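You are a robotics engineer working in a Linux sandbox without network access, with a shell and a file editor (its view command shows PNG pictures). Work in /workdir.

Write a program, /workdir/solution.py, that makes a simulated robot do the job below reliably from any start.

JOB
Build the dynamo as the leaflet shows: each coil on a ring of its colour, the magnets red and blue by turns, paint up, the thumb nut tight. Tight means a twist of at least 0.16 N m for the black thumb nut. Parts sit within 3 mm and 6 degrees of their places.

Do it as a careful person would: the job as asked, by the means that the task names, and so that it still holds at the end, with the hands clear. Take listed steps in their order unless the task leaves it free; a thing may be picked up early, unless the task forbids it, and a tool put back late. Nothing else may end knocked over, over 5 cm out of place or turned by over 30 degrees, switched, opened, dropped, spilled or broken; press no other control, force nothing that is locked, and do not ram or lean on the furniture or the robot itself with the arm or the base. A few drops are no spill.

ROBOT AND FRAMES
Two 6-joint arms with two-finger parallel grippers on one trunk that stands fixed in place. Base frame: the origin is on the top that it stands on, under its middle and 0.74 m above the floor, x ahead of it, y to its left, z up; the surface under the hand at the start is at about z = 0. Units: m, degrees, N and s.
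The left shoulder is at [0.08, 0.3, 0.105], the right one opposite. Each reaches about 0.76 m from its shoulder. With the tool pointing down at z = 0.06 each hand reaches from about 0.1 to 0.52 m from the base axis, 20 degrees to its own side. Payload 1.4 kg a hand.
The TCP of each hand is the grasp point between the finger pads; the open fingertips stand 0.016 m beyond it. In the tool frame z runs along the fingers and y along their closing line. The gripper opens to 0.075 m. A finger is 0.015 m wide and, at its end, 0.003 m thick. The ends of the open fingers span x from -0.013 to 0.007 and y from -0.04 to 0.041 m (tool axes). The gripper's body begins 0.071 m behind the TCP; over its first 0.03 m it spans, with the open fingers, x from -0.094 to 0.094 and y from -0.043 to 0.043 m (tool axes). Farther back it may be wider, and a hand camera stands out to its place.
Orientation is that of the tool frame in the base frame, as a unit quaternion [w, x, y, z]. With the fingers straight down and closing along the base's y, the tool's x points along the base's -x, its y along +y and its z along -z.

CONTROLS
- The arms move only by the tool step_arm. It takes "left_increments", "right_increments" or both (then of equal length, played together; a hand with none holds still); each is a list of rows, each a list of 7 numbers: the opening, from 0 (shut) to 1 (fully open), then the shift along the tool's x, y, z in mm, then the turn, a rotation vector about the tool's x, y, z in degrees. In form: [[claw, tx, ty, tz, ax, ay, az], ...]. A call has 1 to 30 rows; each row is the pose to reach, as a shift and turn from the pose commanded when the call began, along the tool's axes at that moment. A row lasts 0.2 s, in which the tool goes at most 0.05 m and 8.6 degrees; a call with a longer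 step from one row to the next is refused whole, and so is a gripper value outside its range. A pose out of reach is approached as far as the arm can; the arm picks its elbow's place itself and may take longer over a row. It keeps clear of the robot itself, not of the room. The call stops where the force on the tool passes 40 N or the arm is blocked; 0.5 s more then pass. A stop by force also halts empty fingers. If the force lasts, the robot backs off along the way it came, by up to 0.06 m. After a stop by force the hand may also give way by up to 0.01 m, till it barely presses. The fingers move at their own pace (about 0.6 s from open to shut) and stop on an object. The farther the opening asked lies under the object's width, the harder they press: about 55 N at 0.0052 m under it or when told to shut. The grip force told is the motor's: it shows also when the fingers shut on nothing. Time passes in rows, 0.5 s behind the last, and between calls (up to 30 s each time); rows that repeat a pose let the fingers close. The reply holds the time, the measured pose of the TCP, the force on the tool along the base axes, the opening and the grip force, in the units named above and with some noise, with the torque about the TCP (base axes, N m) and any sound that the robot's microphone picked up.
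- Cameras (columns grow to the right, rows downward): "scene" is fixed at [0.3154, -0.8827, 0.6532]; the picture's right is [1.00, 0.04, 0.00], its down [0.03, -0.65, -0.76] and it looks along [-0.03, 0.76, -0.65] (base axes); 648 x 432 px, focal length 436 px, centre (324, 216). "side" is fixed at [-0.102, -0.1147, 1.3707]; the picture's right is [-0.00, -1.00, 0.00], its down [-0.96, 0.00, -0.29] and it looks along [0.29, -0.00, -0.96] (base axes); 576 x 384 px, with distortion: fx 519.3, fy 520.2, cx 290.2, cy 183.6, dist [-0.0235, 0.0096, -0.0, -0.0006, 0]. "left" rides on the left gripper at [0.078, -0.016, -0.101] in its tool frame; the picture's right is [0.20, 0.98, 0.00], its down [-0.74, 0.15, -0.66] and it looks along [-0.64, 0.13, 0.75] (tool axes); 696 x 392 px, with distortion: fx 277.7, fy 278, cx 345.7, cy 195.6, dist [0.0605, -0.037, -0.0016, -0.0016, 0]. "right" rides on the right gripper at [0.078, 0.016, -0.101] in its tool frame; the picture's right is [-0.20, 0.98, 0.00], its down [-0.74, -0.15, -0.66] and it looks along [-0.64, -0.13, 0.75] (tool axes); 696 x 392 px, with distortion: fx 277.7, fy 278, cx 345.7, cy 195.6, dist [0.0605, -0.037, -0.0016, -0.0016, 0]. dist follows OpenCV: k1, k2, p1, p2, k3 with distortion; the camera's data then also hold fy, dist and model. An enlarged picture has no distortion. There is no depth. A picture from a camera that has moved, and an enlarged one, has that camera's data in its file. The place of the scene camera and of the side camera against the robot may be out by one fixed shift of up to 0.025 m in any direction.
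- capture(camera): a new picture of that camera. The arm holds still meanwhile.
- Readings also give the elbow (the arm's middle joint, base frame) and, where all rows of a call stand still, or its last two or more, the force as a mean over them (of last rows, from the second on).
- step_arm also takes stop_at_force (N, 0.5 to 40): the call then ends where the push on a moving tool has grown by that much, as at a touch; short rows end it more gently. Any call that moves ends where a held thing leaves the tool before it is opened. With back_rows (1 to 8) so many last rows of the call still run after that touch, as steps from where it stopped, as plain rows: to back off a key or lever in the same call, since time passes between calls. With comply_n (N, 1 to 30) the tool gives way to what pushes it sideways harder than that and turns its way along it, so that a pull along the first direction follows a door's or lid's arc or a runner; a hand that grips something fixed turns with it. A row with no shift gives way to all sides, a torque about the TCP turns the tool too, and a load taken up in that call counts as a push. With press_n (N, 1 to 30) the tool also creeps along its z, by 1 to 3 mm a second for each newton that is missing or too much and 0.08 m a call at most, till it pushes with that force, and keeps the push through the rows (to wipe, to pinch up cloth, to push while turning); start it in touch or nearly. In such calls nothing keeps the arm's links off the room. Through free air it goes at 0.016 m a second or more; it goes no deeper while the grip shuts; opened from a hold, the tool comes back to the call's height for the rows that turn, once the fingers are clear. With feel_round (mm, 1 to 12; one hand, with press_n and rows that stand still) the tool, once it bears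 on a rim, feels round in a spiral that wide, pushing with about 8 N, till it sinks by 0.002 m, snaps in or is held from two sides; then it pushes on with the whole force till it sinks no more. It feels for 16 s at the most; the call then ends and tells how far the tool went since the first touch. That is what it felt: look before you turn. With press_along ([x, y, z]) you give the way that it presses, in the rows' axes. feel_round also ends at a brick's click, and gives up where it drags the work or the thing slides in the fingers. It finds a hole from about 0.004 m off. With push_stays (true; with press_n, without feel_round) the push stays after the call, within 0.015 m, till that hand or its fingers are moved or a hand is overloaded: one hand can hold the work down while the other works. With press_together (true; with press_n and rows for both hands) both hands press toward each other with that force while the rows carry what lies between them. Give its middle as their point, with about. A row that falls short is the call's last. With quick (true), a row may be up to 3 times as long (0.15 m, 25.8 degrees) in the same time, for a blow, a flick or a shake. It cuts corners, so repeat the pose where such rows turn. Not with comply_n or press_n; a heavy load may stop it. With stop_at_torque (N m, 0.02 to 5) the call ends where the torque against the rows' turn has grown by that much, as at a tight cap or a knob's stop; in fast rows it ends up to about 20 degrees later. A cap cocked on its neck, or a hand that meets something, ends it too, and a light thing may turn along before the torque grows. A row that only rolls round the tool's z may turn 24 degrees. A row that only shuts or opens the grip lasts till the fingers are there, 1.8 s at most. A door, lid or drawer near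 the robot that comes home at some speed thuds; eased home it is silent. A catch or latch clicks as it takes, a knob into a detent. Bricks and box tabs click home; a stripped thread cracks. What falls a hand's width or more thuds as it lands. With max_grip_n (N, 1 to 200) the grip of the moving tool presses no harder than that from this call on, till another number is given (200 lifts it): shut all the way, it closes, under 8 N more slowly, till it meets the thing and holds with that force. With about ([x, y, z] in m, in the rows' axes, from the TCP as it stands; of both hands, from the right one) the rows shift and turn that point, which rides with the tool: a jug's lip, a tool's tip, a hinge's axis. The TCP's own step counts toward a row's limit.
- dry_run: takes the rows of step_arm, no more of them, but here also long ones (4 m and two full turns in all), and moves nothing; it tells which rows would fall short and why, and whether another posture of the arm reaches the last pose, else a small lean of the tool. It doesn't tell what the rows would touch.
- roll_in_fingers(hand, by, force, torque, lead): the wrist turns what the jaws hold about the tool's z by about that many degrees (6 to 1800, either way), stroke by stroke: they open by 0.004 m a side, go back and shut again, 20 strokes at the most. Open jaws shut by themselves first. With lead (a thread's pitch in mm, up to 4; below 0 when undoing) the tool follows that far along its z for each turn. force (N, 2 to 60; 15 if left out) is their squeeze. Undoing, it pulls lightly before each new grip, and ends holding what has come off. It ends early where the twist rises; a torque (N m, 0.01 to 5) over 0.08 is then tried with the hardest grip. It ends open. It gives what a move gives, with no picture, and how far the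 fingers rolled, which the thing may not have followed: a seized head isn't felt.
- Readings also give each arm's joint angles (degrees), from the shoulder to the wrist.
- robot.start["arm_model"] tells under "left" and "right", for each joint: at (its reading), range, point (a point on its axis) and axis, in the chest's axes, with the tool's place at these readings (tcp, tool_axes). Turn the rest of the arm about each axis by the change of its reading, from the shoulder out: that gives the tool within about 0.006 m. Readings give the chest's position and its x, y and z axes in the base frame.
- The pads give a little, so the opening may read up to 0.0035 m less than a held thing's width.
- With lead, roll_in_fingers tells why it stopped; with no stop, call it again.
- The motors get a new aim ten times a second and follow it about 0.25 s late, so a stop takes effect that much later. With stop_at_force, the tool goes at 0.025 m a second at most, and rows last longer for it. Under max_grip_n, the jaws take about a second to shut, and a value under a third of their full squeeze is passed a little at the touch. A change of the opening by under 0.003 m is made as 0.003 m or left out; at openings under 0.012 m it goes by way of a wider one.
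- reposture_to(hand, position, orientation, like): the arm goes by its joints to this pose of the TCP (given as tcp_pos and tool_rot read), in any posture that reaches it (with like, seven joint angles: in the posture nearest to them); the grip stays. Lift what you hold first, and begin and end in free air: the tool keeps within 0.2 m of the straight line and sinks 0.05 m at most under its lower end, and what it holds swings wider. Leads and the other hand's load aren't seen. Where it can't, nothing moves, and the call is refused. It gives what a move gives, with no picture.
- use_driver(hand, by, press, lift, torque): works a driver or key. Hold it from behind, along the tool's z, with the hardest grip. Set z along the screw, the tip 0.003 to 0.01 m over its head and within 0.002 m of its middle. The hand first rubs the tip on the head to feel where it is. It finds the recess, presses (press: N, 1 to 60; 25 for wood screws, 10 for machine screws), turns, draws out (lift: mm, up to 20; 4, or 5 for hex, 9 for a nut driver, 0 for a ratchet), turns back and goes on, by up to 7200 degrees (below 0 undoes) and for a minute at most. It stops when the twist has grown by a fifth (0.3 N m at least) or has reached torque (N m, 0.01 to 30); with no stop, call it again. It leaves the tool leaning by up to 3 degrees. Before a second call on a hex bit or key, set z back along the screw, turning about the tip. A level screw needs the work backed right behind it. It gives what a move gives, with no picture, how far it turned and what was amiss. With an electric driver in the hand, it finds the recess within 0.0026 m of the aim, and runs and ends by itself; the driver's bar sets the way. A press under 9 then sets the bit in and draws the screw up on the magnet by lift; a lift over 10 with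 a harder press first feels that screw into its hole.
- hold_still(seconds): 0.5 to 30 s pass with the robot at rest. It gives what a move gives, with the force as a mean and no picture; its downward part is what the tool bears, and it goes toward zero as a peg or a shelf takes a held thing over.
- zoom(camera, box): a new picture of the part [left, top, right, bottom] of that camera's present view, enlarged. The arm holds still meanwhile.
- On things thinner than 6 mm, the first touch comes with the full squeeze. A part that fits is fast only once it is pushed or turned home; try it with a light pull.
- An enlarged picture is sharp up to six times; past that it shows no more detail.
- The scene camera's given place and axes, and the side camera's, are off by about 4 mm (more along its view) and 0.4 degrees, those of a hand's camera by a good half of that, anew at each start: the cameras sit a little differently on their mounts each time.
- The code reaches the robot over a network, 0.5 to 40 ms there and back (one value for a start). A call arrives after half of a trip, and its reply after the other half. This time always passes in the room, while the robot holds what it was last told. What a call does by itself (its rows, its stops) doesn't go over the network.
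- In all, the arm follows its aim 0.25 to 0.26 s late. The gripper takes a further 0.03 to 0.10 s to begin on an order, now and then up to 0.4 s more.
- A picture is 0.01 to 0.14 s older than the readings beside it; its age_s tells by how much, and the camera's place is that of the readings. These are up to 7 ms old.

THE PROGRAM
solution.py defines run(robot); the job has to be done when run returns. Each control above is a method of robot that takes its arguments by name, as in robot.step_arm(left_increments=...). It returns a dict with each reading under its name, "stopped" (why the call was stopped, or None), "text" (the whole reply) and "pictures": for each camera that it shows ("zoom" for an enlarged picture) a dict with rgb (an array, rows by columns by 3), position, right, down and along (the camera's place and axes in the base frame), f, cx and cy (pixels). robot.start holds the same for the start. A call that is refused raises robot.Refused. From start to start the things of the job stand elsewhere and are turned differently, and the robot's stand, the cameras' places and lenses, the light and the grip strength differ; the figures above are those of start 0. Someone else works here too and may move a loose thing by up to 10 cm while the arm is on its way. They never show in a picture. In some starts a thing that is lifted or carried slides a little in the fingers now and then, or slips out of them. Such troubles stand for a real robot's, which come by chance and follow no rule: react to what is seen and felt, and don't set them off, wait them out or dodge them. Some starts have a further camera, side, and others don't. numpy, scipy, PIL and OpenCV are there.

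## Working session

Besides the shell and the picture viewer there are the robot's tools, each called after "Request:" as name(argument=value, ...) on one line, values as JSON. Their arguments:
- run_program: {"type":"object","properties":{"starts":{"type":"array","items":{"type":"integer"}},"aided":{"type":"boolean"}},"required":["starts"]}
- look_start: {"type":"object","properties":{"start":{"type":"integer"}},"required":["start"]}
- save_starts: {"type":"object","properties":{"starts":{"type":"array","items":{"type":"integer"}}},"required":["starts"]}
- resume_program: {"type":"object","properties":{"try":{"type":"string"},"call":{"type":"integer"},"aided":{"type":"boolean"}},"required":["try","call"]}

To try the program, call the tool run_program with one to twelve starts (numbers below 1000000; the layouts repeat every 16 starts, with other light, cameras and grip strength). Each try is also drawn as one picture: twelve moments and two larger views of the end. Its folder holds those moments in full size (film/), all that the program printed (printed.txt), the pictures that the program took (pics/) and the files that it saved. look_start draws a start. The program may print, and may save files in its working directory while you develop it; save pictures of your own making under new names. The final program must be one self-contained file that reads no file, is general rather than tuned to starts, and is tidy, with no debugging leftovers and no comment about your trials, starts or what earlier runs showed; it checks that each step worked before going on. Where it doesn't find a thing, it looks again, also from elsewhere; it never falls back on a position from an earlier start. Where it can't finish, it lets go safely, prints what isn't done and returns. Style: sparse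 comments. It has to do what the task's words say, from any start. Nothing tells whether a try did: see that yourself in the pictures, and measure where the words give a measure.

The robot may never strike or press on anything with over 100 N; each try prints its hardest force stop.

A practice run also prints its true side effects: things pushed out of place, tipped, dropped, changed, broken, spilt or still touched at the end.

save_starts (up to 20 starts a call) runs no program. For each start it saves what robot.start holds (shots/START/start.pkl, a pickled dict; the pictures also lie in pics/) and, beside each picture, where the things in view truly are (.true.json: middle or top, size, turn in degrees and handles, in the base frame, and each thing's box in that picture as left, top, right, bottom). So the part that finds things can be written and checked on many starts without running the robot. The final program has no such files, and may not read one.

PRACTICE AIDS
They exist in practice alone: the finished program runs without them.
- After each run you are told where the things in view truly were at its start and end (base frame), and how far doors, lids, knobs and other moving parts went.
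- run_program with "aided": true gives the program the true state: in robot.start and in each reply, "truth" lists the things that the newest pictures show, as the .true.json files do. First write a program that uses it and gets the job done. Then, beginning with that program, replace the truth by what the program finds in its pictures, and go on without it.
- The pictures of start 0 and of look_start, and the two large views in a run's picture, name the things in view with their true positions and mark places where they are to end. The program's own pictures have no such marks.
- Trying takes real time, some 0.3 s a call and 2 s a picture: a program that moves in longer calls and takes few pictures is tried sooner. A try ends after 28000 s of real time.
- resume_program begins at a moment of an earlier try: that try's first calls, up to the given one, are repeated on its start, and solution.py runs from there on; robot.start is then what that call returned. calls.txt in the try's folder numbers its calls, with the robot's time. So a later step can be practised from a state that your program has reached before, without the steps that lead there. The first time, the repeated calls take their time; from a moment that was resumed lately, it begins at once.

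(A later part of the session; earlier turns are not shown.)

```bash
cd /workdir && cat p1_geo.py p2_vis.py
```

```text
"""Builds the pedal desk dynamo. Lengths are in mm; a pose is a 4 x 4 matrix."""
from collections import namedtuple
from functools import lru_cache
from itertools import combinations

import cv2
import numpy as np
from scipy.ndimage import gaussian_filter1d, minimum_filter1d
from scipy.optimize import linear_sum_assignment
from scipy.spatial.transform import Rotation

UP = np.array([0.0, 0.0, 1.0])


class Trouble(Exception):
    """A step did not work and may be tried again."""


class GiveUp(Exception):
    """The job cannot be finished."""


def frame(place=(0, 0, 0), axes=None):
    pose = np.eye(4)
    pose[:3, 3] = place
    if axes is not None:
        pose[:3, :3] = axes
    return pose


def raised(pose, mm):
    return frame(UP * mm) @ pose


def turn(vector):
    return cv2.Rodrigues(np.asarray(vector, float))[0]


def turn_of(axes):
    return Rotation.from_matrix(axes[:3, :3]).as_rotvec()


def about_z(degrees):
    return turn([0, 0, np.radians(degrees)])


def between(a, b):
    """The shortest turn that takes the direction a to b."""
    axis = np.cross(a, b)
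    size = np.linalg.norm(axis)
    return turn(axis * np.arctan2(size, a @ b) / max(size, 1e-12))


def angle(a, b):
    return np.degrees(np.arctan2(np.linalg.norm(np.cross(a, b)), a @ b))


def inverse(pose):
    return frame(-pose[:3, :3].T @ pose[:3, 3], pose[:3, :3].T)


def apply(pose, points):
    return np.asarray(points, float) @ pose[:3, :3].T + pose[:3, 3]


def wrap(degrees, period=360):
    return (degrees + period / 2) % period - period / 2


def bearing_of(vector):
    return np.degrees(np.arctan2(vector[1], vector[0]))


def polar(radius, degrees, z=0.0):
    a = np.radians(degrees)
    return np.stack(np.broadcast_arrays(radius * np.cos(a), radius * np.sin(a), z), -1)


def apart(a, b):
    return float(np.hypot(a[0] - b[0], a[1] - b[1]))


# A rim is a level circle on a part (origin: the middle of its foot). The part's own colour is
# found `inset` mm from it. `arc` is the stretch in view: its middle, counted from the side
# that faces the camera, and its half width. Only plain rims serve for the first, wide search.
Rim = namedtuple('Rim', 'radius z inset arc plain rough x y', defaults=(True, 0.0, 0.0, 0.0))
Solid = namedtuple('Solid', 'x y radius foot top')
Probe = namedtuple('Probe', 'tone radius z arc x y', defaults=(0.0, 0.0))
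Shape = namedtuple('Shape', 'radius height rims probes solids', defaults=((),))
ALL, NEAR, FAR = (0, 180), (0, 62), (180, 85)

PLATE_TOP, PEG_TOP, SHAFT_TOP = 12.0, 32.0, 73.3
DISC_TOP, POCKET_TOP = 3.8, 10.9
PEGS = polar(54.0, np.arange(6) * 60.0)
POCKETS = polar(55.0, np.arange(4) * 90.0)


def coil_shape(colour):
    rims = [Rim(18, 18, -5, FAR), Rim(7.5, 18, 5, ALL), Rim(18, 18, -5, NEAR, False),
            Rim(18, 16, None, NEAR, False), Rim(18, 0, None, NEAR, False)]
    return Shape(18, 18, rims, [[Probe(colour, 10, 18, ALL), Probe(colour, 16, 18, ALL)],
                                [Probe('-' + colour, 21, 18, FAR)]])


def magnet_shape(colour):
    rims = [Rim(12.5, 15, -4, FAR), Rim(12.5, 5.7, -2.5, NEAR), Rim(12.5, 15, -4, NEAR, False),
            Rim(12.33, 0, None, NEAR, False)]
    return Shape(12.5, 16, rims, [[Probe(colour, 4, 16, ALL), Probe(colour, 10.5, 16, ALL)],
                                  [Probe('-' + colour, 15, 16, FAR), Probe('-' + colour, 12.5, 2, NEAR)]])


def stator_shape():
    rims = [Rim(83.27, PLATE_TOP, -3, ALL, False)]
    for x, y, _ in PEGS:
        rims += [Rim(22.6, PLATE_TOP, -2.5, ALL, x=x, y=y), Rim(14.15, PLATE_TOP, 2.5, ALL, False, x=x, y=y)]
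    probes = [[Probe('paint', 20.3, PLATE_TOP, ALL, x, y) for x, y, _ in PEGS],
              [Probe('dark', 25, PLATE_TOP, ALL, x, y) for x, y, _ in PEGS],
              [Probe('dark', 80, PLATE_TOP, ALL)], [Probe('-dark', 88, PLATE_TOP, FAR), Probe('-dark', 90, 0, NEAR)]]
    solids = [Solid(0, 0, 5, 0, SHAFT_TOP)] + [Solid(x, y, 6.75, 0, PEG_TOP) for x, y, _ in PEGS]
    return Shape(85, PLATE_TOP, rims, probes, solids)


def rotor_shape():
    rims = [Rim(75, DISC_TOP, -2, ALL), Rim(20.96, 26, -2.2, ALL), Rim(16.6, 26, 2.2, ALL)]
    for x, y, _ in POCKETS:
        rims += [Rim(16.2, POCKET_TOP, -1.1, ALL, x=x, y=y), Rim(14, POCKET_TOP, 1.1, ALL, x=x, y=y)]
    probes = [[Probe('orange', 72, DISC_TOP, ALL), Probe('orange', 30, DISC_TOP, ALL)],
              [Probe('-orange', 79, DISC_TOP, FAR), Probe('-orange', 79, 0, NEAR)]]
    solids = [Solid(0, 0, 21, 0, 26)] + [Solid(x, y, 16.2, 0, POCKET_TOP) for x, y, _ in POCKETS]
    return Shape(75, DISC_TOP, rims, probes, solids)


SHAPES = {
    'stator': stator_shape(),
    'rotor': rotor_shape(),
    'yellow': coil_shape('yellow'), 'green': coil_shape('green'), 'white': coil_shape('white'),
    'red': magnet_shape('red'), 'blue': magnet_shape('blue'),
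    'sleeve': Shape(9, 24, [Rim(9, 24, -1.5, ALL), Rim(6.05, 24, 1.5, NEAR), Rim(5.5, 23.3, -2, FAR),
                            Rim(9, 0, -2, NEAR)],
                    [[Probe('brass', 9, 4, (0, 45)), Probe('brass', 9, 12, (0, 45)), Probe('brass', 9, 20, (0, 45))],
                     [Probe('dim', 3, 24, ALL)], [Probe('-dark', 7.5, 24, ALL)],
                     [Probe('-brass', 12, 24, FAR), Probe('-brass', 12, 0, NEAR)]]),
    'bearing': Shape(15, 9, [Rim(12.55, 9, -2.1, ALL), Rim(8.3, 9, 2.1, ALL), Rim(5.55, 8.5, None, NEAR, False)],
                     [[Probe('dark', 10.4, 9, ALL)], [Probe('-dark', 7, 9, ALL), Probe('-dark', 13.8, 9, ALL)]]),
    'nut': Shape(16, 15, [Rim(15.5, 15, -4, FAR, rough=0.5), Rim(5.4, 15, 4, ALL),
                          Rim(15.5, 4, -2, NEAR, rough=0.5)],
                 [[Probe('dark', 7.5, 15, ALL), Probe('dark', 13.5, 15, ALL)],
                  [Probe('-dark', 19, 15, FAR), Probe('-dark', 22, 2, NEAR)]]),
}

TONES = {
    'wood': lambda a, b, v: (abs(a) < 0.14) & (abs(b) < 0.24) & (v > -0.85),
    'yellow': lambda a, b, v: (abs(a) < 0.22) & (b > 0.45) & (v > 0.0),
    'green': lambda a, b, v: (a < -0.6) & (b > -0.2) & (v > -0.8),
    'white': lambda a, b, v: (a < -0.1) & (a > -0.45) & (b < -0.2) & (b > -0.65) & (v > 0.08),
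    'paper': lambda a, b, v: (a < -0.08) & (a > -0.45) & (b < -0.2) & (b > -0.65) & (v > -0.5),
    'red': lambda a, b, v: (a > 0.45) & (b < 0.05) & (v > -0.9),
    'blue': lambda a, b, v: (a < -0.3) & (b < -0.65),
    'orange': lambda a, b, v: (a > 0.38) & (b > 0.1),
    'brass': lambda a, b, v: (a > -0.08) & (a < 0.5) & (b > 0.3) & (v < 0.2),
    'dark': lambda a, b, v: (v < -0.75) & (abs(a) < 0.6),
    'dim': lambda a, b, v: v < -0.5,
}


def log_tones(rgb):
    level = np.log(rgb + 8.0)
    return np.stack([level[..., 0] - level[..., 1], level[..., 1] - level[..., 2], level.max(-1)], -1)


class View:
    """A picture with its camera. `blind` marks what the robot's own hand hides."""

    def __init__(self, picture, wood=None):
        self.rgb = np.asarray(picture['rgb'], np.float32)
        self.size = np.array(self.rgb.shape[1::-1])
        u, _, vt = np.linalg.svd(np.array([picture['right'], picture['down'], picture['along']], float).T)
        self.pose = frame(np.array(picture['position']) * 1000, u @ vt)
        self.reading, self.width = None, 0.0
        self.focal = np.array([picture['f'], picture.get('fy') or picture['f']], float)
        self.centre = np.array([picture['cx'], picture['cy']], float) - 0.5
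        self.lens = picture.get('dist')
        self.blind = np.zeros(self.rgb.shape[:2], np.uint8)
        self.tones = log_tones(cv2.GaussianBlur(self.rgb, (0, 0), 0.6))
        self.masks = {}
        self.wood = self.wood_tone() if wood is None else wood

    def wood_tone(self):
        tones = self.tones[::4, ::4].reshape(-1, 3)
        a, b, v = tones.T
        likely = (a > 0.08) & (a < 0.36) & (b > 0.2) & (b < 0.62) & (v > 4.1)
        return np.median(tones[likely], 0) if likely.sum() > 300 else np.array([0.21, 0.38, 4.9])

    @property
    def eye(self):
        return self.pose[:3, 3]

    def mask(self, tone):
        if tone not in self.masks:
            if tone[0] == '-':
                self.masks[tone] = ~self.mask(tone[1:])
            elif tone == 'paint':
                self.masks[tone] = self.mask('yellow') | self.mask('green') | self.mask('white')
            else:
                self.masks[tone] = TONES[tone](*np.moveaxis(self.tones - self.wood, -1, 0))
        return self.masks[tone]

    def bend(self, flat):
        if self.lens is None:
            return flat
        k1, k2, p1, p2, k3 = self.lens
        x, y = np.clip(flat[..., 0], -2, 2), np.clip(flat[..., 1], -2, 2)
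        r2 = np.minimum(x * x + y * y, 2.3)
        gain = r2 * (k1 + r2 * (k2 + r2 * k3))
        return flat + np.stack([x * gain + 2 * p1 * x * y + p2 * (r2 + 2 * x * x),
                                y * gain + 2 * p2 * x * y + p1 * (r2 + 2 * y * y)], -1)

    def project(self, points):
        seen = (points - self.eye) @ self.pose[:3, :3]
        return self.bend(seen[..., :2] / np.maximum(seen[..., 2:], 1.0)) * self.focal + self.centre

    def on_level(self, pixels, z):
        bent = (np.asarray(pixels, float) - self.centre) / self.focal
        flat = bent
        for _ in range(4):
            flat = flat + bent - self.bend(flat)
        rays = np.concatenate([flat, np.ones_like(flat[..., :1])], -1) @ self.pose[:3, :3].T
        return self.eye + rays * (z - self.eye[2]) / np.minimum(rays[..., 2:], -0.02)

    def scale_at(self, point):
        return self.focal[0] / max((point - self.eye) @ self.pose[:3, 2], 1.0)

    def lookup(self, pixels):
        """Row and column of each pixel, and whether the picture shows it."""
        whole = np.rint(np.clip(pixels, -9, 9999)).astype(int)
        inside = ((whole >= 2) & (whole < self.size - 2)).all(-1)
        cols, rows = np.moveaxis(np.clip(whole, 0, self.size - 1), -1, 0)
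        return rows, cols, inside & (self.blind[rows, cols] == 0)

    def colours(self, pixels):
        pixels = pixels.astype(np.float32)
        return cv2.remap(self.rgb, pixels[..., 0], pixels[..., 1], cv2.INTER_LINEAR, borderMode=cv2.BORDER_REPLICATE)

    def cover(self, points):
        hull = cv2.convexHull(np.clip(self.project(points), -5000, 5000).astype(np.int32))
        cv2.fillConvexPoly(self.blind, hull, 1)


def hidden(points, eye, solids, margin=0.6):
    """Which points lie behind one of the upright cylinders, seen from the eye."""
    rise = np.maximum(eye[2] - points[..., 2], 1.0)
    way = eye[:2] - points[..., :2]
    result = np.zeros(points.shape[:-1], bool)
    for x, y, radius, foot, top in solids:
        offset = np.array([x, y]) - points[..., :2]
        first = np.maximum(foot - points[..., 2], 0) / rise
        last = (top - points[..., 2]) / rise
        share = np.clip((offset * way).sum(-1) / np.maximum((way * way).sum(-1), 1e-6), first, last)
        gap = np.linalg.norm(offset - share[..., None] * way, axis=-1)
        result |= (last > first + 1e-3) & (gap < radius + margin)
    return result


def arc_angles(item, eye, count):
    middle, half = item.arc
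    return bearing_of(eye[:2] - (item.x, item.y)) + middle + half * (2 * np.arange(count) + 1 - count) / count


def likeness(view, groups, pose, shifts, solids=()):
    """How well the tones round each shifted place match the probes, from 0 to 1."""
    eye = apply(inverse(pose), view.eye)
    score = np.ones(len(shifts))
    for group in groups:
        hits, seen, total = np.zeros(len(shifts)), np.zeros(len(shifts)), 0
        for probe in group:
            count = int(np.clip(probe.radius * probe.arc[1] / 150, 5, 28))
            points = polar(probe.radius, arc_angles(probe, eye, count), probe.z) + (probe.x, probe.y, 0)
            points = points[~hidden(points, eye, solids, 0.0)]
            rows, cols, shown = view.lookup(view.project(apply(pose, points[None] + shifts[:, None])))
            hits += (view.mask(probe.tone)[rows, cols] & shown).sum(1)
            seen += shown.sum(1)
            total += len(points)
        score *= hits / np.maximum(seen, max(0.35 * total, 1))
    return score


def outline_match(view, rims, pose, shifts, width, solids=()):
    """How much of the rims has an edge within `width` mm at each shifted place, from 0 to 1."""
    eye = apply(inverse(pose), view.eye)
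    sides = []
    for rim in rims:
        angles = arc_angles(rim, eye, 16)
        points = np.array([polar(rim.radius + side * (width + rim.rough), angles, rim.z) for side in (-1, 1)])
        points += (rim.x, rim.y, 0)
        sides.append(points[:, ~hidden(points.mean(0), eye, solids)])
    pixels = [view.project(apply(pose, points[None] + shifts[:, None])) for points in np.concatenate(sides, 1)]
    if not pixels[0].size:
        return np.zeros(len(shifts))
    shown = view.lookup(pixels[0])[2] & view.lookup(pixels[1])[2]
    contrast = np.linalg.norm(view.colours(pixels[0]) - view.colours(pixels[1]), axis=-1)
    return (shown * contrast ** 2 / (contrast ** 2 + 200)).sum(1) / np.maximum(shown.sum(1), shown.shape[1] / 2)


def grid(span, step):
    line = np.arange(-round(span / step), round(span / step) + 1) * step
    return np.stack([*np.meshgrid(line, line), np.zeros((len(line),) * 2)], -1).reshape(-1, 3)


def best_shift(view, groups, pose, span, step, solids=()):
    """Slides the probes over the part's own level; gives the best pose and its score."""
    shifts = grid(span, step)
    score = likeness(view, groups, pose, shifts, solids)
    best = shifts[np.argmax(score)]
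    plateau = (score >= score.max() - 0.03) & (np.linalg.norm(shifts - best, axis=1) < 4 * step)
    return pose @ frame(shifts[plateau].mean(0)), float(score.max())


def height_over(view, tone, radius, pose):
    """How far above its place a part stands whose seat fixes its axis, from the far edge of its top."""
    heights = np.arange(-4, 12, 0.5)
    probes = [[Probe(tone, radius - 1.3, 15, ALL)], [Probe('-' + tone, radius + 1.3, 15, FAR)]]
    score = likeness(view, probes, pose, heights[:, None] * UP)
    return heights[score > score.max() - 0.1].mean() if score.max() > 0.7 else None


def find_edges(view, rim, pose, reach, solids):
    """Searches across a rim for its edge; gives the points, where they show, and the normals."""
    eye = apply(inverse(pose), view.eye)
    middle = np.array([rim.x, rim.y, 0.0])
    scale = view.scale_at(apply(pose, middle))
    angles = arc_angles(rim, eye, int(np.clip(rim.radius * scale * rim.arc[1] / 110, 12, 96)))
    points = polar(rim.radius, angles, rim.z) + middle
    pixels = view.project(apply(pose, points))
    tangent = view.project(apply(pose, polar(rim.radius, angles + 0.1, rim.z) + middle)) - pixels
    tangent /= np.maximum(np.linalg.norm(tangent, axis=1, keepdims=True), 1e-9)
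    normal = np.stack([-tangent[:, 1], tangent[:, 0]], -1) * np.sign(rim.inset or 1)
    span = max((reach + rim.rough) * scale, 1.5)
    shown = ~hidden(points, eye, solids)
    for side in (-1, 0, 1):
        shown &= view.lookup(pixels + side * min(span, 4) * normal)[2]
    if shown.sum() < 3:
        return np.zeros((0, 3)), np.zeros((0, 2)), np.zeros((0, 2)), np.zeros(0, bool)
    points, pixels, tangent, normal, angles = (v[shown] for v in (points, pixels, tangent, normal, angles))
    step = max(0.5, span / 16)
    steps = np.arange(-int(span / step) - 7, int(span / step) + 8) * step
    line = pixels[:, None] + steps[None, :, None] * normal[:, None]
    profile = sum(view.colours(line + side * tangent[:, None]) for side in (-1, 0, 1)) / 3
    slope = np.linalg.norm(profile[:, 8:-4] - profile[:, 4:-8], axis=2)
    weight = np.exp(-0.7 * (steps[6:-6] / span) ** 2) * view.lookup(line[:, 6:-6])[2]
    if rim.inset:
        face = view.colours(view.project(apply(pose, polar(rim.radius + rim.inset, angles, rim.z) + middle))[None])
        off = log_tones(profile[:, :-12] + 20) - log_tones(np.median(face[0], 0) + 20)
        weight = weight / (1 + ((off / (0.35, 0.35, 0.4)) ** 2).sum(-1))
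    peak = (slope[:, 1:-1] >= slope[:, :-2]) & (slope[:, 1:-1] >= slope[:, 2:])
    worth = (slope * weight)[:, 1:-1] * peak
    row, at = np.arange(len(points)), worth.argmax(1) + 1
    before, top, after = (slope[row, at + k] for k in (-1, 0, 1))
    fine = np.clip(0.5 * (after - before) / np.maximum(2 * top - before - after, 1e-6), -1, 1)
    return points, pixels + (steps[at + 6] + fine * step)[:, None] * normal, normal, (top > 5) & (worth.max(1) > 0.7)


# The share of the points on the plain rims that lie on an edge, their number, and that share for all rims.
Fit = namedtuple('Fit', 'pose quality count support', defaults=(0.0, 0, 0.0))


def better(a, b):
    return b if b.quality + b.support > a.quality + a.support else a


def fit(view, shape, pose, reaches, slack=(8.0, 5.0), solids=()):
    """Fits the shape's rims to the edges in the view. `slack`: the trust in the pose, mm and degrees."""
    solids = list(shape.solids) + list(solids)
    stiffness = np.repeat([1 / slack[0], 1 / np.radians(slack[1])], 3)
    first, scale = pose, view.scale_at(pose[:3, 3])
    for reach in reaches:
        rims = [rim for rim in shape.rims if rim.plain or reach < 0.7]
        edges = [find_edges(view, rim, pose, reach, solids) for rim in rims]
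        points, pixels, normal, clear = (np.concatenate(column) for column in zip(*edges))
        sizes = [len(edge[0]) for edge in edges]
        rough = np.repeat([rim.rough for rim in rims], sizes)
        plain = np.repeat([rim.plain for rim in rims], sizes)
        spread = np.maximum(reach * scale / 4, 0.45) + 1.5 * rough * scale
        for _ in range(4):
            world = apply(pose, points)
            shown = view.project(world)
            miss = ((pixels - shown) * normal).sum(1)
            along = np.stack([((view.project(world + axis * 0.1) - shown) * normal).sum(1) * 10
                              for axis in np.eye(3)], -1)
            rows = np.hstack([along, np.cross(world - pose[:3, 3], along)])
            weight = clear / (spread ** 2 + miss ** 2) * spread ** 2 / (spread ** 2 + 0.3 * miss ** 2)
            drift = np.append(pose[:3, 3] - first[:3, 3], turn_of(pose[:3, :3] @ first[:3, :3].T))
            change = np.linalg.solve(np.diag(stiffness ** 2) + rows.T @ (rows * weight[:, None]),
                                     rows.T @ (miss * weight) - stiffness ** 2 * drift)
            pose = frame(pose[:3, 3] + change[:3], turn(change[3:]) @ pose[:3, :3])
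    good = clear & (abs(miss) < 0.6 + (0.08 + 1.4 * rough) * scale)
    return Fit(pose, (good & plain).sum() / max(plain.sum(), 1), int(plain.sum()), good.sum() / max(len(good), 1))


def locate(view, shape, pose, span, slack, solids=()):
    """The best fit of the shape within about `span` mm of the pose."""
    solids = list(solids)
    shifts = grid(span, 1.0)
    tone = likeness(view, shape.probes, pose, shifts, solids)
    hiding = solids + list(shape.solids)
    scores = []
    for depth in (0.0, -0.03, 0.03):
        start = frame((pose[:3, 3] - view.eye) * depth) @ pose
        match = outline_match(view, shape.rims, start, shifts * (1 + depth), 0.8, hiding)
        scores += [(score, start, shift * (1 + depth), shift)
                   for score, shift in zip(match * (3 + tone), shifts)]
    best, tried = Fit(pose), []
    for _, start, step, shift in sorted(scores, key=lambda score: -score[0]):
        if all(np.linalg.norm(shift - other) > 1.5 for other in tried):
            tried.append(shift)
            best = better(best, fit(view, shape, start @ frame(step), (1.5, 1.0, 0.6, 0.5), slack, solids))
            if min(best.quality, best.support + 0.15) > 0.88 or len(tried) > 5:
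                break
    return best


def locate_wheel(view, shape, pose, span, slack, solids=()):
    """For the stator and the rotor: the rims round the axis give the place, then the others the heading."""
    hub = [rim for rim in shape.rims if rim.x == rim.y == 0]
    first = [rim for rim in shape.rims if rim.x > 0 and abs(rim.y) < 1]
    count = (len(shape.rims) - len(hub)) // len(first)
    if span > 8:
        pose = best_shift(view, shape.probes[-2:], pose, span, max(span / 30, 1.5), solids)[0]
    pose = locate(view, shape._replace(rims=[rim._replace(plain=True) for rim in hub]), pose, 7, slack, solids).pose
    headings = np.arange(360) - 180 // count
    match = outline_match(view, [rim._replace(x=0, y=0) for rim in first], pose, polar(first[0].x, headings), 1.0)
    pose = pose @ frame(axes=about_z(headings[match.reshape(count, -1).sum(0).argmax()]))
    best = Fit(pose)
    for off in (0, 2.3, -2.3):
        best = better(best, fit(view, shape, pose @ frame(axes=about_z(off)), (1.5, 1, 0.6, 0.5), slack, solids))
        if best.quality > 0.88:
            break
    return best


def find(view, kind, pose, span, slack, solids=()):
    search = locate_wheel if kind in ('stator', 'rotor') else locate
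    return search(view, SHAPES[kind], pose, span, slack, solids)
```

```bash
cd /workdir && cat p3_arm.py p4_bench.py
```

```text
FLIP = np.diag([-1.0, 1.0, -1.0])
TIP, FULL_WIDTH = 16.0, 75.0
UPPER_ARM, FOREARM = 264.0, 252.2
Posture = namedtuple('Posture', 'points axes spare')


def pointing_down(yaw, lean=0.0):
    """Tool axes with the fingers down. The camera looks toward `yaw`; `lean` tips the fingers that way."""
    return about_z(yaw) @ turn([0, -np.radians(lean), 0]) @ FLIP


def finger_section(z):
    """The back edge and the thickness of a finger at this place along the tool."""
    return np.interp(z, (-56, 10, TIP), (-94, -10, -6)), np.interp(z, (-56, -8, TIP), (27, 7.2, 3))


def hand_hulls(width, behind=-94.0):
    """Convex pieces of the hand as its camera sees it, in the tool frame, cut off at x = `behind`."""
    hulls = []
    for side in (-1, 1):
        for levels in ((TIP, 10, -8), (-8, -62)):
            hulls.append([(x, side * (width / 2 + y), z) for z in levels
                          for x in (7, max(finger_section(z)[0], behind)) for y in (0, finger_section(z)[1])])
    half = max(width / 2 + 30, 50)
    hulls.append([(x, y, z) for x in (12, -94) for y in (-half, half) for z in (-60, -100)])
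    return [np.array(hull, float) for hull in hulls]


@lru_cache(None)
def hand_points(width):
    """Points all over the fingers, the gripper's body, its camera and the wrist, in the tool frame."""
    points = []
    for z in np.linspace(TIP, -56, 13):
        back, thick = finger_section(z)
        for x in np.linspace(7, back, 2 + int((7 - back) / 12)):
            points += [(x, side * (width / 2 + thick), z) for side in (-1, 1)]
        points += [(x, side * width / 2, z) for x in (7, back) for side in (-1, 1)]
    half = max(width / 2 + 27, 45)
    points += [(x, y, -62) for x in np.linspace(-94, 12, 8) for y in np.linspace(-half, half, 9)]
    points += [(x, y, -75) for x in np.linspace(25, 100, 6) for y in np.linspace(-42, 42, 6)]
    rings = [polar(45, np.arange(0, 360, 30), z) - (43, 0, 0) for z in (-130, -200, -270)]
    return np.vstack([points] + rings)


class Arm:
    """One arm. `tool` is where the hand truly is: the reading, corrected by the joints' offsets."""

    def __init__(self, robot, name):
        self.robot, self.name = robot, name
        start = robot.start
        self.base = (np.array(start['chest position']) + start['arm_model'][name]['point'][0] * np.array([1, 1, 0]))
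        self.base *= 1000
        self.offsets = np.zeros(6)
        self.note(start)
        self.opening = FULL_WIDTH
        self.wide = View(start['pictures'][name])
        self.mount = inverse(self.reading) @ self.wide.pose
        self.wood = None
        self.tips_found = False
        self.load, self.load_width = None, 0.0
        self.home = self.pose_at((-12 if name == 'right' else 0, 235, 150, 0, 0, 0))
        self.parked = False

    def note(self, reply):
        w, x, y, z = reply[self.name + '_tool_rot']
        self.reading = frame(np.array(reply[self.name + '_tcp_pos']) * 1000,
                             Rotation.from_quat([x, y, z, w]).as_matrix())
        self.width = reply[self.name + '_grip_width'] * 1000
        self.force = np.array(reply[self.name + '_ft_force'])
        self.stopped = reply['stopped']

    def posture(self, pose):
        """The joints' axes at a pose of the tool, and the degrees left to the nearest joint limit."""
        cross = apply(pose, (-43.5, 0, -166.6))
        heading = bearing_of(cross - self.base)
        out, side, along = polar(1, heading), polar(1, heading + 90), pose[:3, 2]
        link = along - (along @ side) * side
        link /= np.linalg.norm(link)
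        shoulder, wrist = self.base + 20 * out, cross - 74 * link
        span = np.linalg.norm(wrist - shoulder)

        def pitch(vector):
            return np.degrees(np.arctan2(vector @ out, vector[2]))

        spread = (UPPER_ARM ** 2 + span ** 2 - FOREARM ** 2) / (2 * UPPER_ARM * span)
        upper = pitch(wrist - shoulder) - np.degrees(np.arccos(np.clip(spread, -1, 1)))
        elbow = shoulder + turn(side * np.radians(upper)) @ UP * UPPER_ARM
        fore = pitch(wrist - elbow) + 13.8
        rock = np.cross(side, link)
        spare = min(88 - abs(wrap(pitch(link) - fore)), 175 - fore + upper, fore - upper - 35,
                    118 - angle(rock, pose[:3, 0]))
        return Posture(np.array([self.base, shoulder, elbow, wrist, cross, cross]),
                       np.array([UP, side, side, side, rock, along]), spare)

    def bent(self, pose, offsets):
        points, axes, _ = self.posture(pose)
        for point, axis, offset in zip(points[::-1], axes[::-1], offsets[::-1]):
            twist = turn(axis * offset)
            pose = frame(point - twist @ point, twist) @ pose
        return pose

    @property
    def tool(self):
        return self.bent(self.reading, self.offsets)

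    pose = tool

    def spare(self, pose):
        return self.posture(self.bent(pose, -self.offsets)).spare

    def within_reach(self, pose):
        """The pose, leaned outward as far as the wrist needs."""
        side = polar(1, bearing_of(pose[:3, 3] - self.base) + 90)
        for lean in range(0, 40, 2):
            leaned = frame(pose[:3, 3], turn(-side * np.radians(lean)) @ pose[:3, :3])
            if self.spare(leaned) > 2:
                return leaned
        return pose

    def stance(self, pose):
        """A pose as bearing, radius and height about the base, then roll and tilt."""
        axes = pose[:3, :3] @ FLIP
        tilt = between(UP, axes[:, 2])
        yaw = bearing_of((tilt.T @ axes)[:, 0])
        heading = bearing_of(pose[:3, 3] - self.base)
        return np.array([heading, apart(pose[:3, 3], self.base), pose[2, 3], wrap(yaw - heading),
                         *(about_z(-heading) @ turn_of(tilt))[:2]])

    def pose_at(self, stance):
        heading, radius, z, roll, *tilt = stance
        place = polar(radius, heading, z) + self.base * (1, 1, 0)
        return frame(place, about_z(heading) @ turn([*tilt, 0]) @ pointing_down(roll))

    def rows(self, poses):
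        back = inverse(self.reading)
        steps = [back @ self.bent(pose, -self.offsets) for pose in poses]
        return [[self.opening / FULL_WIDTH, *step[:3, 3].tolist(), *np.degrees(turn_of(step)).tolist()]
                for step in steps]

    def send(self, rows, **options):
        try:
            self.note(self.robot.step_arm(**{self.name + '_increments': rows}, **options))
        except self.robot.Refused as reason:
            raise Trouble(f'a move of the {self.name} arm was refused ({reason})') from None

    def stay(self, count=1, **options):
        self.send([[self.opening / FULL_WIDTH, 0, 0, 0, 0, 0, 0]] * count, **options)

    def follow(self, corners, pace=40.0, **options):
        """Goes smoothly along a chain of poses, at most `pace` mm a row."""
        corners = [self.tool] + list(corners)
        steps = [inverse(a) @ b for a, b in zip(corners, corners[1:])]
        lengths = [max(np.linalg.norm(step[:3, 3]) / pace, np.degrees(np.linalg.norm(turn_of(step))) / 7.5, 1e-6)
                   for step in steps]
        marks = np.append(0, np.cumsum(lengths))
        count = int(np.ceil(marks[-1] + min(marks[-1], 2)))
        speeds = np.minimum(np.minimum(np.arange(count) + 1, count - np.arange(count)), 3.0)
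        while marks[-1] * speeds.max() / speeds.sum() > 1:
            speeds = np.insert(speeds, len(speeds) // 2, speeds.max())
        poses = []
        for mark in np.cumsum(speeds) / speeds.sum() * marks[-1]:
            k = min(np.searchsorted(marks, mark) - 1, len(steps) - 1)
            share = (mark - marks[k]) / lengths[k]
            poses.append(corners[k] @ frame(steps[k][:3, 3] * share, turn(turn_of(steps[k]) * share)))
        for chunk in np.array_split(poses, 1 + (len(poses) - 1) // 23):
            self.send(self.rows(chunk), **options)
            if self.stopped:
                break

    def settle(self, goal):
        for _ in range(2):
            miss = goal[:3, 3] - self.tool[:3, 3]
            if np.linalg.norm(miss) < 1.2:
                break
            self.follow([frame(0.75 * miss) @ self.tool], 15.0)

    def creep(self, goal):
        """A fine move that always ends from above and from one side, to take up the joints' play and friction."""
        back = polar(4, bearing_of(goal[:3, 3] - self.base) - 90, 6)
        step = inverse(self.tool) @ goal
        if np.linalg.norm(step[:3, 3]) > 15 or np.linalg.norm(turn_of(step)) > np.radians(5):
            self.follow([raised(self.tool, 4), frame(back) @ goal], 10.0)
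        self.send(self.rows([frame(back * share) @ goal for share in (0.6, 1, 0.8, 0.55, 0.3, 0.13, 0)]))
        self.check_hold()
        if self.stopped or self.force[2] > 14:
            raise Trouble(f'something is in the way of the {self.name} hand')

    def twist(self, centre, roll, step=7.5, **options):
        """Rolls the upright hand about a point."""
        start = self.stance(self.tool)[3]
        rolls = np.linspace(start, roll, int(abs(roll - start) / step) + 2)[1:]
        self.send(self.rows([self.upright(centre, each) for each in rolls]), **options)

    def upright(self, place, roll):
        return frame(place, pointing_down(bearing_of(place - self.base) + roll))

    def roll_range(self, place):
        rolls = [roll for roll in range(-80, 81, 5) if self.spare(self.upright(place, roll)) > 2.5]
        if len(rolls) < 5:
            raise Trouble(f'the {self.name} wrist has no room to turn')
        return rolls[0], rolls[-1]

    def grip(self, opening, force=None):
        self.opening = min(opening, FULL_WIDTH)
        self.stay(**({} if force is None else {'max_grip_n': force}))

    def take(self, part):
        part.put(part.pose, self)
        part.local[1, 3] = 0
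        self.load, self.load_width = part, self.width

    def holds(self):
        return self.width > self.load_width - 4

    def check_hold(self):
        if self.load is not None and (not self.holds() or 'left the tool' in (self.stopped or '')):
            raise Trouble(f'the {self.load.kind} slipped out of the fingers')

    def aim(self, view):
        """Sets the view's camera from the present calibration; gives the change."""
        before, tool = view.pose, self.bent(view.reading, self.offsets)
        view.pose = tool @ self.mount
        return view.pose @ inverse(before)

    def look(self, points=None):
        """A picture of the hand camera: all of it, or enlarged round the points."""
        if points is None:
            view = View(self.robot.capture(camera=self.name)['pictures'][self.name], self.wood)
        else:
            self.wide.pose = self.tool @ self.mount
            size = self.wide.size
            pixels = np.clip(self.wide.project(np.asarray(points, float)), 0, size)
            low, high = pixels.min(0), pixels.max(0)
            half = size * np.clip(((high - low) / size).max(), 0.19, 1.0) / 2
            middle = np.clip((low + high) / 2, half, size - half)
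            box = np.rint([*(middle - half), *(middle + half)]).astype(int).tolist()
            view = View(self.robot.zoom(camera=self.name, box=box)['pictures']['zoom'], self.wood)
        view.reading, view.width = self.reading, self.width
        self.aim(view)
        self.mask_hand(view)
        return view

    def mask_hand(self, view, behind=-94.0):
        tool = view.pose @ inverse(self.mount)
        view.blind[:] = 0
        for hull in hand_hulls(view.width, behind):
            view.cover(apply(tool, hull))
        grow = 1 + 2 * int(np.ceil(0.6 * view.scale_at(tool[:3, 3])))
        view.blind = cv2.dilate(view.blind, np.ones((grow, grow), np.uint8))

    def find_fingertips(self):
        """Corrects the camera's place on the hand by the outline of the open fingers."""
        if self.tips_found:
            return
        points, ways = [], []
        for side in (-1, 1):
            for z in np.linspace(13, -5, 10):
                points.append((7, side * (self.width / 2 + finger_section(z)[1]), z))
                ways.append((0, side, 0))
            points += [(7, side * (self.width / 2 + y), TIP) for y in (1.5, 2.0)] * 2
            ways += [(0, 0, 1)] * 4
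        points, ways = np.array(points), np.array(ways)
        view = self.look(apply(self.tool, [(7, y, z) for y in (-52, 52) for z in (-12, 30)]))
        view.pose = self.mount.copy()
        line = np.arange(-8.0, 8.1)
        shifts = np.stack(np.meshgrid(line, line, line[::2]), -1).reshape(-1, 3) @ view.pose[:3, :3].T
        inner, outer = (np.log(view.colours(view.project(points + side * ways - shifts[:, None])).sum(-1) + 20)
                        for side in (-1, 1))
        view.pose[:3, 3] += shifts[np.clip(outer - inner, -0.3, 0.3).sum(1).argmax()]
        steps = np.arange(-1.5, 1.5, 0.05)
        normals = np.cross(points - view.eye, np.where(ways[:, 2:] > 0, (0, 1, 0), ways * 0.175 - (0, 0, 1)))
        normals /= np.linalg.norm(normals, axis=1, keepdims=True)
        for _ in range(3):
            light = view.colours(view.project(points[:, None] + steps[None, :, None] * ways[:, None])).sum(-1)
            rise = np.gradient(gaussian_filter1d(light, 3), axis=1)
            misses, shift = -steps[rise.argmax(1)] * (ways * normals).sum(1), np.zeros(3)
            for _ in range(6):
                weight = (rise.max(1) > 2.5) / (1 + ((misses - normals @ shift) / 0.3) ** 2)
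                shift = np.linalg.solve(normals.T @ (normals * weight[:, None]) + 0.002 * np.eye(3),
                                        normals.T @ (misses * weight))
            view.pose[:3, 3] += shift
        if min(weight[:14].mean(), weight[14:].mean()) > 0.7 and weight[ways[:, 2] > 0].mean() > 0.3:
            self.mount, self.tips_found = view.pose, True
STOCK = {'yellow': 2, 'green': 2, 'white': 2, 'sleeve': 1, 'bearing': 2, 'rotor': 1, 'red': 2, 'blue': 2, 'nut': 1}
COILS, MAGNETS = ('yellow', 'green', 'white'), ('red', 'blue')
HUES = {'yellow': (0.03, 1.25), 'green': (-1.4, 0.3), 'white': (-0.22, -0.37), 'red': (1.2, -0.27),
        'blue': (-1.0, -1.07), 'orange': (0.6, 0.48)}
SEED_TONES = {'sleeve': 'brass', 'bearing': 'dark', 'nut': 'dark', 'rotor': 'orange'}
MAP_X, MAP_Y = np.arange(340.0, 800, 8), np.arange(-720.0, 720, 8)
LEAFLET_SLOPE = 1.4
ROBOT_ZONE = 205.0


class Part:
    """A thing on the table, or one that rides `on` a hand or on another part."""

    def __init__(self, kind, pose, doubt=0.0):
        self.kind, self.shape, self.doubt = kind, SHAPES[kind], doubt
        self.local, self.on = pose, None

    @property
    def pose(self):
        return self.local if self.on is None else self.on.pose @ self.local

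    @property
    def place(self):
        return self.pose[:3, 3]

    def put(self, pose, on=None):
        self.local, self.on = pose if on is None else inverse(on.pose) @ pose, on

    def solids(self, seen_from=np.eye(4)):
        """The part as upright cylinders, in the frame `seen_from`."""
        pose = inverse(seen_from) @ self.pose
        result = []
        for x, y, radius, foot, top in [(0, 0, self.shape.radius, 0, self.shape.height), *self.shape.solids]:
            x, y, z = apply(pose, (x, y, 0))
            result.append(Solid(x, y, radius, z + foot, z + top))
        return result

    def outline(self, margin=0.0):
        angles = np.arange(0, 360, 15)
        rings = [polar(self.shape.radius + margin, angles, z) for z in (0, self.shape.height)]
        return apply(self.pose, np.vstack(rings))


def level(pose, z=None):
    """The same place and heading, but upright."""
    place = pose[:3, 3] if z is None else (*pose[:2, 3], z)
    return frame(place, about_z(bearing_of(pose[:3, 0])))


def patches(view, tone, z, smallest, largest):
    """The middles of the patches of a tone whose radius on the level z lies between the limits."""
    mask = (view.mask(tone) & (view.blind == 0)).astype(np.uint8)
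    middles = []
    for contour in cv2.findContours(mask, cv2.RETR_LIST, cv2.CHAIN_APPROX_NONE)[0]:
        if len(contour) > 12 and cv2.contourArea(contour, True) < 0:
            hull = view.on_level(cv2.convexHull(contour)[:, 0], z)
            (x, y), radius = cv2.minEnclosingCircle(hull[:, :2].astype(np.float32))
            if smallest < radius < largest and apart((x, y), view.eye) < 2.0 * (view.eye[2] - z):
                middles.append(np.array([x, y, z]))
    return middles


def spot_stator(view):
    """Finds the stator from pairs of opposite rings, even with a camera that is degrees out."""
    shape = SHAPES['stator']
    rings = [ring for colour in COILS for ring in patches(view, colour, PLATE_TOP, 13, 30)]
    guesses = []
    for a, b in combinations(rings, 2):
        scale = apart(a, b) / 108
        if 0.8 < scale < 1.25:
            middle = view.eye + ((a + b) / 2 - view.eye) / scale - PLATE_TOP * UP
            guesses.append(best_shift(view, shape.probes[:2], frame(middle, about_z(bearing_of(a - b))), 3, 1.5))
    guesses = sorted(guesses, key=lambda guess: -guess[1])[:3]
    fits = [fit(view, shape, pose, (6, 4, 2.5, 1.5, 0.6, 0.5), (10, 5)) for pose, score in guesses if score > 0.2]
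    fits = [found for found in fits if found.quality > 0.75 and found.count > 80]
    return max(fits, key=lambda found: found.quality) if fits else None


def spot_parts(view, kind):
    """All parts of a kind that the view shows standing on the table."""
    shape = SHAPES[kind]
    top = shape.height
    found = []
    for middle in patches(view, SEED_TONES.get(kind, kind), top, 0.55 * shape.radius, 1.3 * shape.radius + 12):
        pose, score = best_shift(view, shape.probes, frame(middle - top * UP), 13.5, 1.5)
        if score < 0.3:
            continue
        fitted = find(view, kind, pose, 4, (4, 2) if kind == 'rotor' else (3, 0.5))
        if fitted.quality > 0.55 and fitted.count > 12:
            place = view.on_level(view.project(fitted.pose[:3, 3] + top * UP), top) - top * UP
            doubt = 1 / (view.scale_at(place) * score * fitted.quality)
            found.append(Part(kind, frame(place, level(fitted.pose)[:3, :3]), doubt))
    return found


def looks_like(view, kind, pose):
    """Whether a coil or a magnet at this pose shows its colour on top, however dim the light is there."""
    if kind not in COILS + MAGNETS:
        return True
    top = polar(11, np.arange(0, 360, 15), SHAPES[kind].height)
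    rows, cols, shown = view.lookup(view.project(apply(pose, top)))
    a, b, _ = np.median(view.tones[rows, cols][shown], 0) - view.wood if shown.any() else (0, 0, 0)
    return min(HUES, key=lambda name: apart(HUES[name], (a, b))) == kind


def on_wood(view, part):
    """Whether bare table shows round the part, as it does not round a printed one."""
    ring = polar(part.shape.radius + 9, np.arange(0, 360, 10)) + part.place
    rows, cols, shown = view.lookup(view.project(ring[~hidden(ring, view.eye, part.solids(), 2)]))
    return shown.sum() > 5 and view.mask('wood')[rows, cols][shown].mean() > 0.5


class Calibration:
    """A Kalman filter over the joint offsets of both arms and the stator's x, y and heading."""

    def __init__(self, arms):
        self.arms = arms
        self.stator = None
        self.spread = np.diag(np.append(np.radians([1.5, 1.5, 1.5, 3, 3, 3] * 2), [500, 500, 2]) ** 2)

    def stator_pose(self):
        return frame((*self.stator[:2], 0), about_z(np.degrees(self.stator[2])))

    def release_stator(self, mm, degrees):
        self.spread[12:, 12:] += np.diag([mm, mm, np.radians(degrees)]) ** 2

    def update(self, arm, view, pose, noise):
        """Takes in a sighting of the stator's foot, or of what says as much; gives its new pose.

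        `noise` is for x, y, z, the two tilts and the heading; infinite where the sighting tells nothing.
        """
        own = slice(6 * self.arms.index(arm), 6 * self.arms.index(arm) + 6)
        self.spread[own, own] += np.eye(6) * np.radians(0.06) ** 2
        if self.stator is None:
            self.stator = np.array([*pose[:2, 3], np.radians(wrap(bearing_of(pose[:3, 0]), 60))])
        used = np.isfinite(noise)
        before = state = np.concatenate([each.offsets for each in self.arms] + [self.stator])
        for _ in range(3):
            points, axes, _ = arm.posture(view.pose @ inverse(arm.mount))
            tilt = turn_of(between(UP, pose[:3, 2]))
            heading = wrap(bearing_of(pose[:3, 0]) - np.degrees(self.stator[2]), 60)
            miss = np.array([*(pose[:2, 3] - self.stator[:2]), pose[2, 3], *tilt[:2], np.radians(heading)])[used]
            slope = np.zeros((6, 15))
            slope[:, own] = np.hstack([np.cross(axes, pose[:3, 3] - points), axes]).T
            slope[[0, 1, 5], [12, 13, 14]] = -1
            slope = slope[used]
            gain = self.spread @ slope.T @ np.linalg.inv(slope @ self.spread @ slope.T + np.diag(np.array(noise)[used]) ** 2)
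            state = before - gain @ (miss - slope @ (state - before))
            self.arms[0].offsets, self.arms[1].offsets, self.stator = state[:6], state[6:12], state[12:]
            pose = arm.aim(view) @ pose
        self.spread -= gain @ slope @ self.spread
        return pose


class Bench:
    """What is known to stand on the table, and how much room it leaves."""

    def __init__(self, arms):
        self.arms = arms
        self.parts = []
        self.stator = None
        self.last_seen = {}
        self.front = np.full(len(MAP_Y), 2000.0)

    def loose(self, *kinds):
        return [part for part in self.parts if part.on is None and part.kind in (kinds or STOCK)]

    def add(self, kind, pose, on):
        self.parts.append(Part(kind, pose))
        self.parts[-1].put(pose, on)
        return self.parts[-1]

    def lose(self, part):
        self.last_seen[part.kind] = part.place
        self.parts.remove(part)

    def missing(self):
        return [kind for kind, count in STOCK.items() if sum(part.kind == kind for part in self.parts) < count]

    def take_in(self, views):
        """Adds the loose parts that the views show, and moves those that are seen elsewhere."""
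        seen = []
        for view in views:
            seen += [part for kind in STOCK for part in spot_parts(view, kind)
                     if part.doubt < 2.6 and on_wood(view, part) and self.in_work_area(part.place)]
        kept = []
        for part in sorted(seen, key=lambda part: part.doubt):
            if all(apart(part.place, other.place) > part.shape.radius + other.shape.radius for other in kept):
                kept.append(part)
        for kind, count in STOCK.items():
            fresh = [part for part in kept if part.kind == kind]
            stale = self.loose(kind)
            for old in list(stale):
                same = [part for part in fresh if apart(part.place, old.place) < old.shape.radius + 15]
                if same:
                    old.put(same[0].pose)
                    fresh.remove(same[0])
                    stale.remove(old)
            for old in stale:
                if any(self.bare(view, old.place) for view in views):
                    self.lose(old)
            self.parts += fresh[:count - sum(part.kind == kind for part in self.parts)]

    def in_work_area(self, place):
        return (-30 < place[0] < np.interp(place[1], MAP_Y, self.front) + 5 and -680 < place[1] < 640
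                and apart(place, self.stator.place) > 90)

    @staticmethod
    def bare(view, place):
        rows, cols, shown = view.lookup(view.project(polar(9, np.arange(0, 360, 30), 5) + place))
        return shown.all() and view.mask('wood')[rows, cols].all() and view.mask('-brass')[rows, cols].all()

    def map_leaflet(self, views):
        """Finds how far ahead the table is free of big things, for each y."""
        cells = np.stack([*np.meshgrid(MAP_X, MAP_Y), np.zeros((len(MAP_Y), len(MAP_X)))], -1)
        free, paper = np.zeros((2, *cells.shape[:2]), np.uint8)
        for view in views:
            rows, cols, shown = view.lookup(view.project(cells))
            shown &= np.linalg.norm(cells - view.eye, axis=-1) < 2.2 * view.eye[2]
            free |= cv2.morphologyEx((shown & view.mask('wood')[rows, cols]).astype(np.uint8), cv2.MORPH_OPEN,
                                     np.ones((3, 3)))
            paper |= shown & view.mask('paper')[rows, cols]
        paper[np.linalg.norm(cells - self.stator.place, axis=-1) < 90] = 0
        paper = cv2.morphologyEx(paper & (1 - free), cv2.MORPH_CLOSE, np.ones((3, 3)))
        paper = cv2.morphologyEx(paper, cv2.MORPH_OPEN, np.ones((11, 2)))
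        front = np.where(paper.any(1), MAP_X[paper.argmax(1)] - 4, 2000.0)
        self.front = minimum_filter1d(front, 7)

    def posts(self, arm, without=()):
        """The things and the parked arm as upright cylinders: x, y, radius, foot, top."""
        posts = []
        for other in self.arms:
            if other is not arm:
                wrist = apply(other.home, (-43, 0, -100))
                posts += [(*(other.base + (wrist - other.base) * share)[:2], 55, 0, 500) for share in (0, 0.3, 0.6)]
                posts += [(*apply(other.home, (x, 0, -80))[:2], 65, 0, 500) for x in (-50, 0, 50)]
        for part in self.parts + [self.stator] * (self.stator is not None):
            if part not in without and not isinstance(part.on, Arm):
                posts += part.solids()
        return np.array(posts, float)

    def headroom(self, points, margin, posts, floor=0.0):
        """How far the points could sink before they come within `margin` of something below."""
        near = np.hypot(points[:, :1] - posts[:, 0], points[:, 1:2] - posts[:, 1]) < posts[:, 2] + margin
        behind = points[:, 0] + margin + 6 - np.interp(points[:, 1], MAP_Y, self.front)
        ground = np.maximum((near * posts[:, 4]).max(1), np.clip(behind * LEAFLET_SLOPE, floor, 290))
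        return (points[:, 2] - ground).min()

    def beyond_robot(self, place):
        """The place, moved ahead till a hand there is well clear of the mast and the arms' bases."""
        x, y, z = place
        for post_x, post_y, _ in [(0, 0, 0)] + [arm.base for arm in self.arms]:
            x = max(x, post_x + np.sqrt(max(ROBOT_ZONE ** 2 - (y - post_y) ** 2, 0)))
        return np.array([x, y, z])

    def free_spots(self, part, arms):
        """Places on the table with room for the part, the handiest for these arms first."""
        posts = self.posts(arms[0], [part])
        spots = grid(480, 15) + (480, 0, 0)
        room = (np.hypot(spots[:, :1] - posts[:, 0], spots[:, 1:2] - posts[:, 1]) - posts[:, 2]).min(1)
        room = np.minimum(room, np.interp(spots[:, 1], MAP_Y, self.front) - spots[:, 0] - 40) - part.shape.radius
        strain = sum(np.maximum(abs(np.linalg.norm((spots - arm.base)[:, :2], axis=1) - 320) - 80, 0) for arm in arms)
        costs = strain + 6 * np.maximum(45 - room, 0) + 0.1 * np.linalg.norm(spots - part.place, axis=1)
        costs += np.maximum(190 - spots[:, 0], 0)
        costs[(room < 15) | (spots[:, 0] < 110 + part.shape.radius)] = np.inf
        return spots[np.argsort(costs)[:min(40, np.isfinite(costs).sum())]]

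    def solids_round(self, part, pose):
        others = [other for other in self.parts + [self.stator] if other is not part
                  and not isinstance(other.on, Arm) and apart(other.place, pose[:3, 3]) < 200]
        return [solid for other in others for solid in other.solids(pose)]
```

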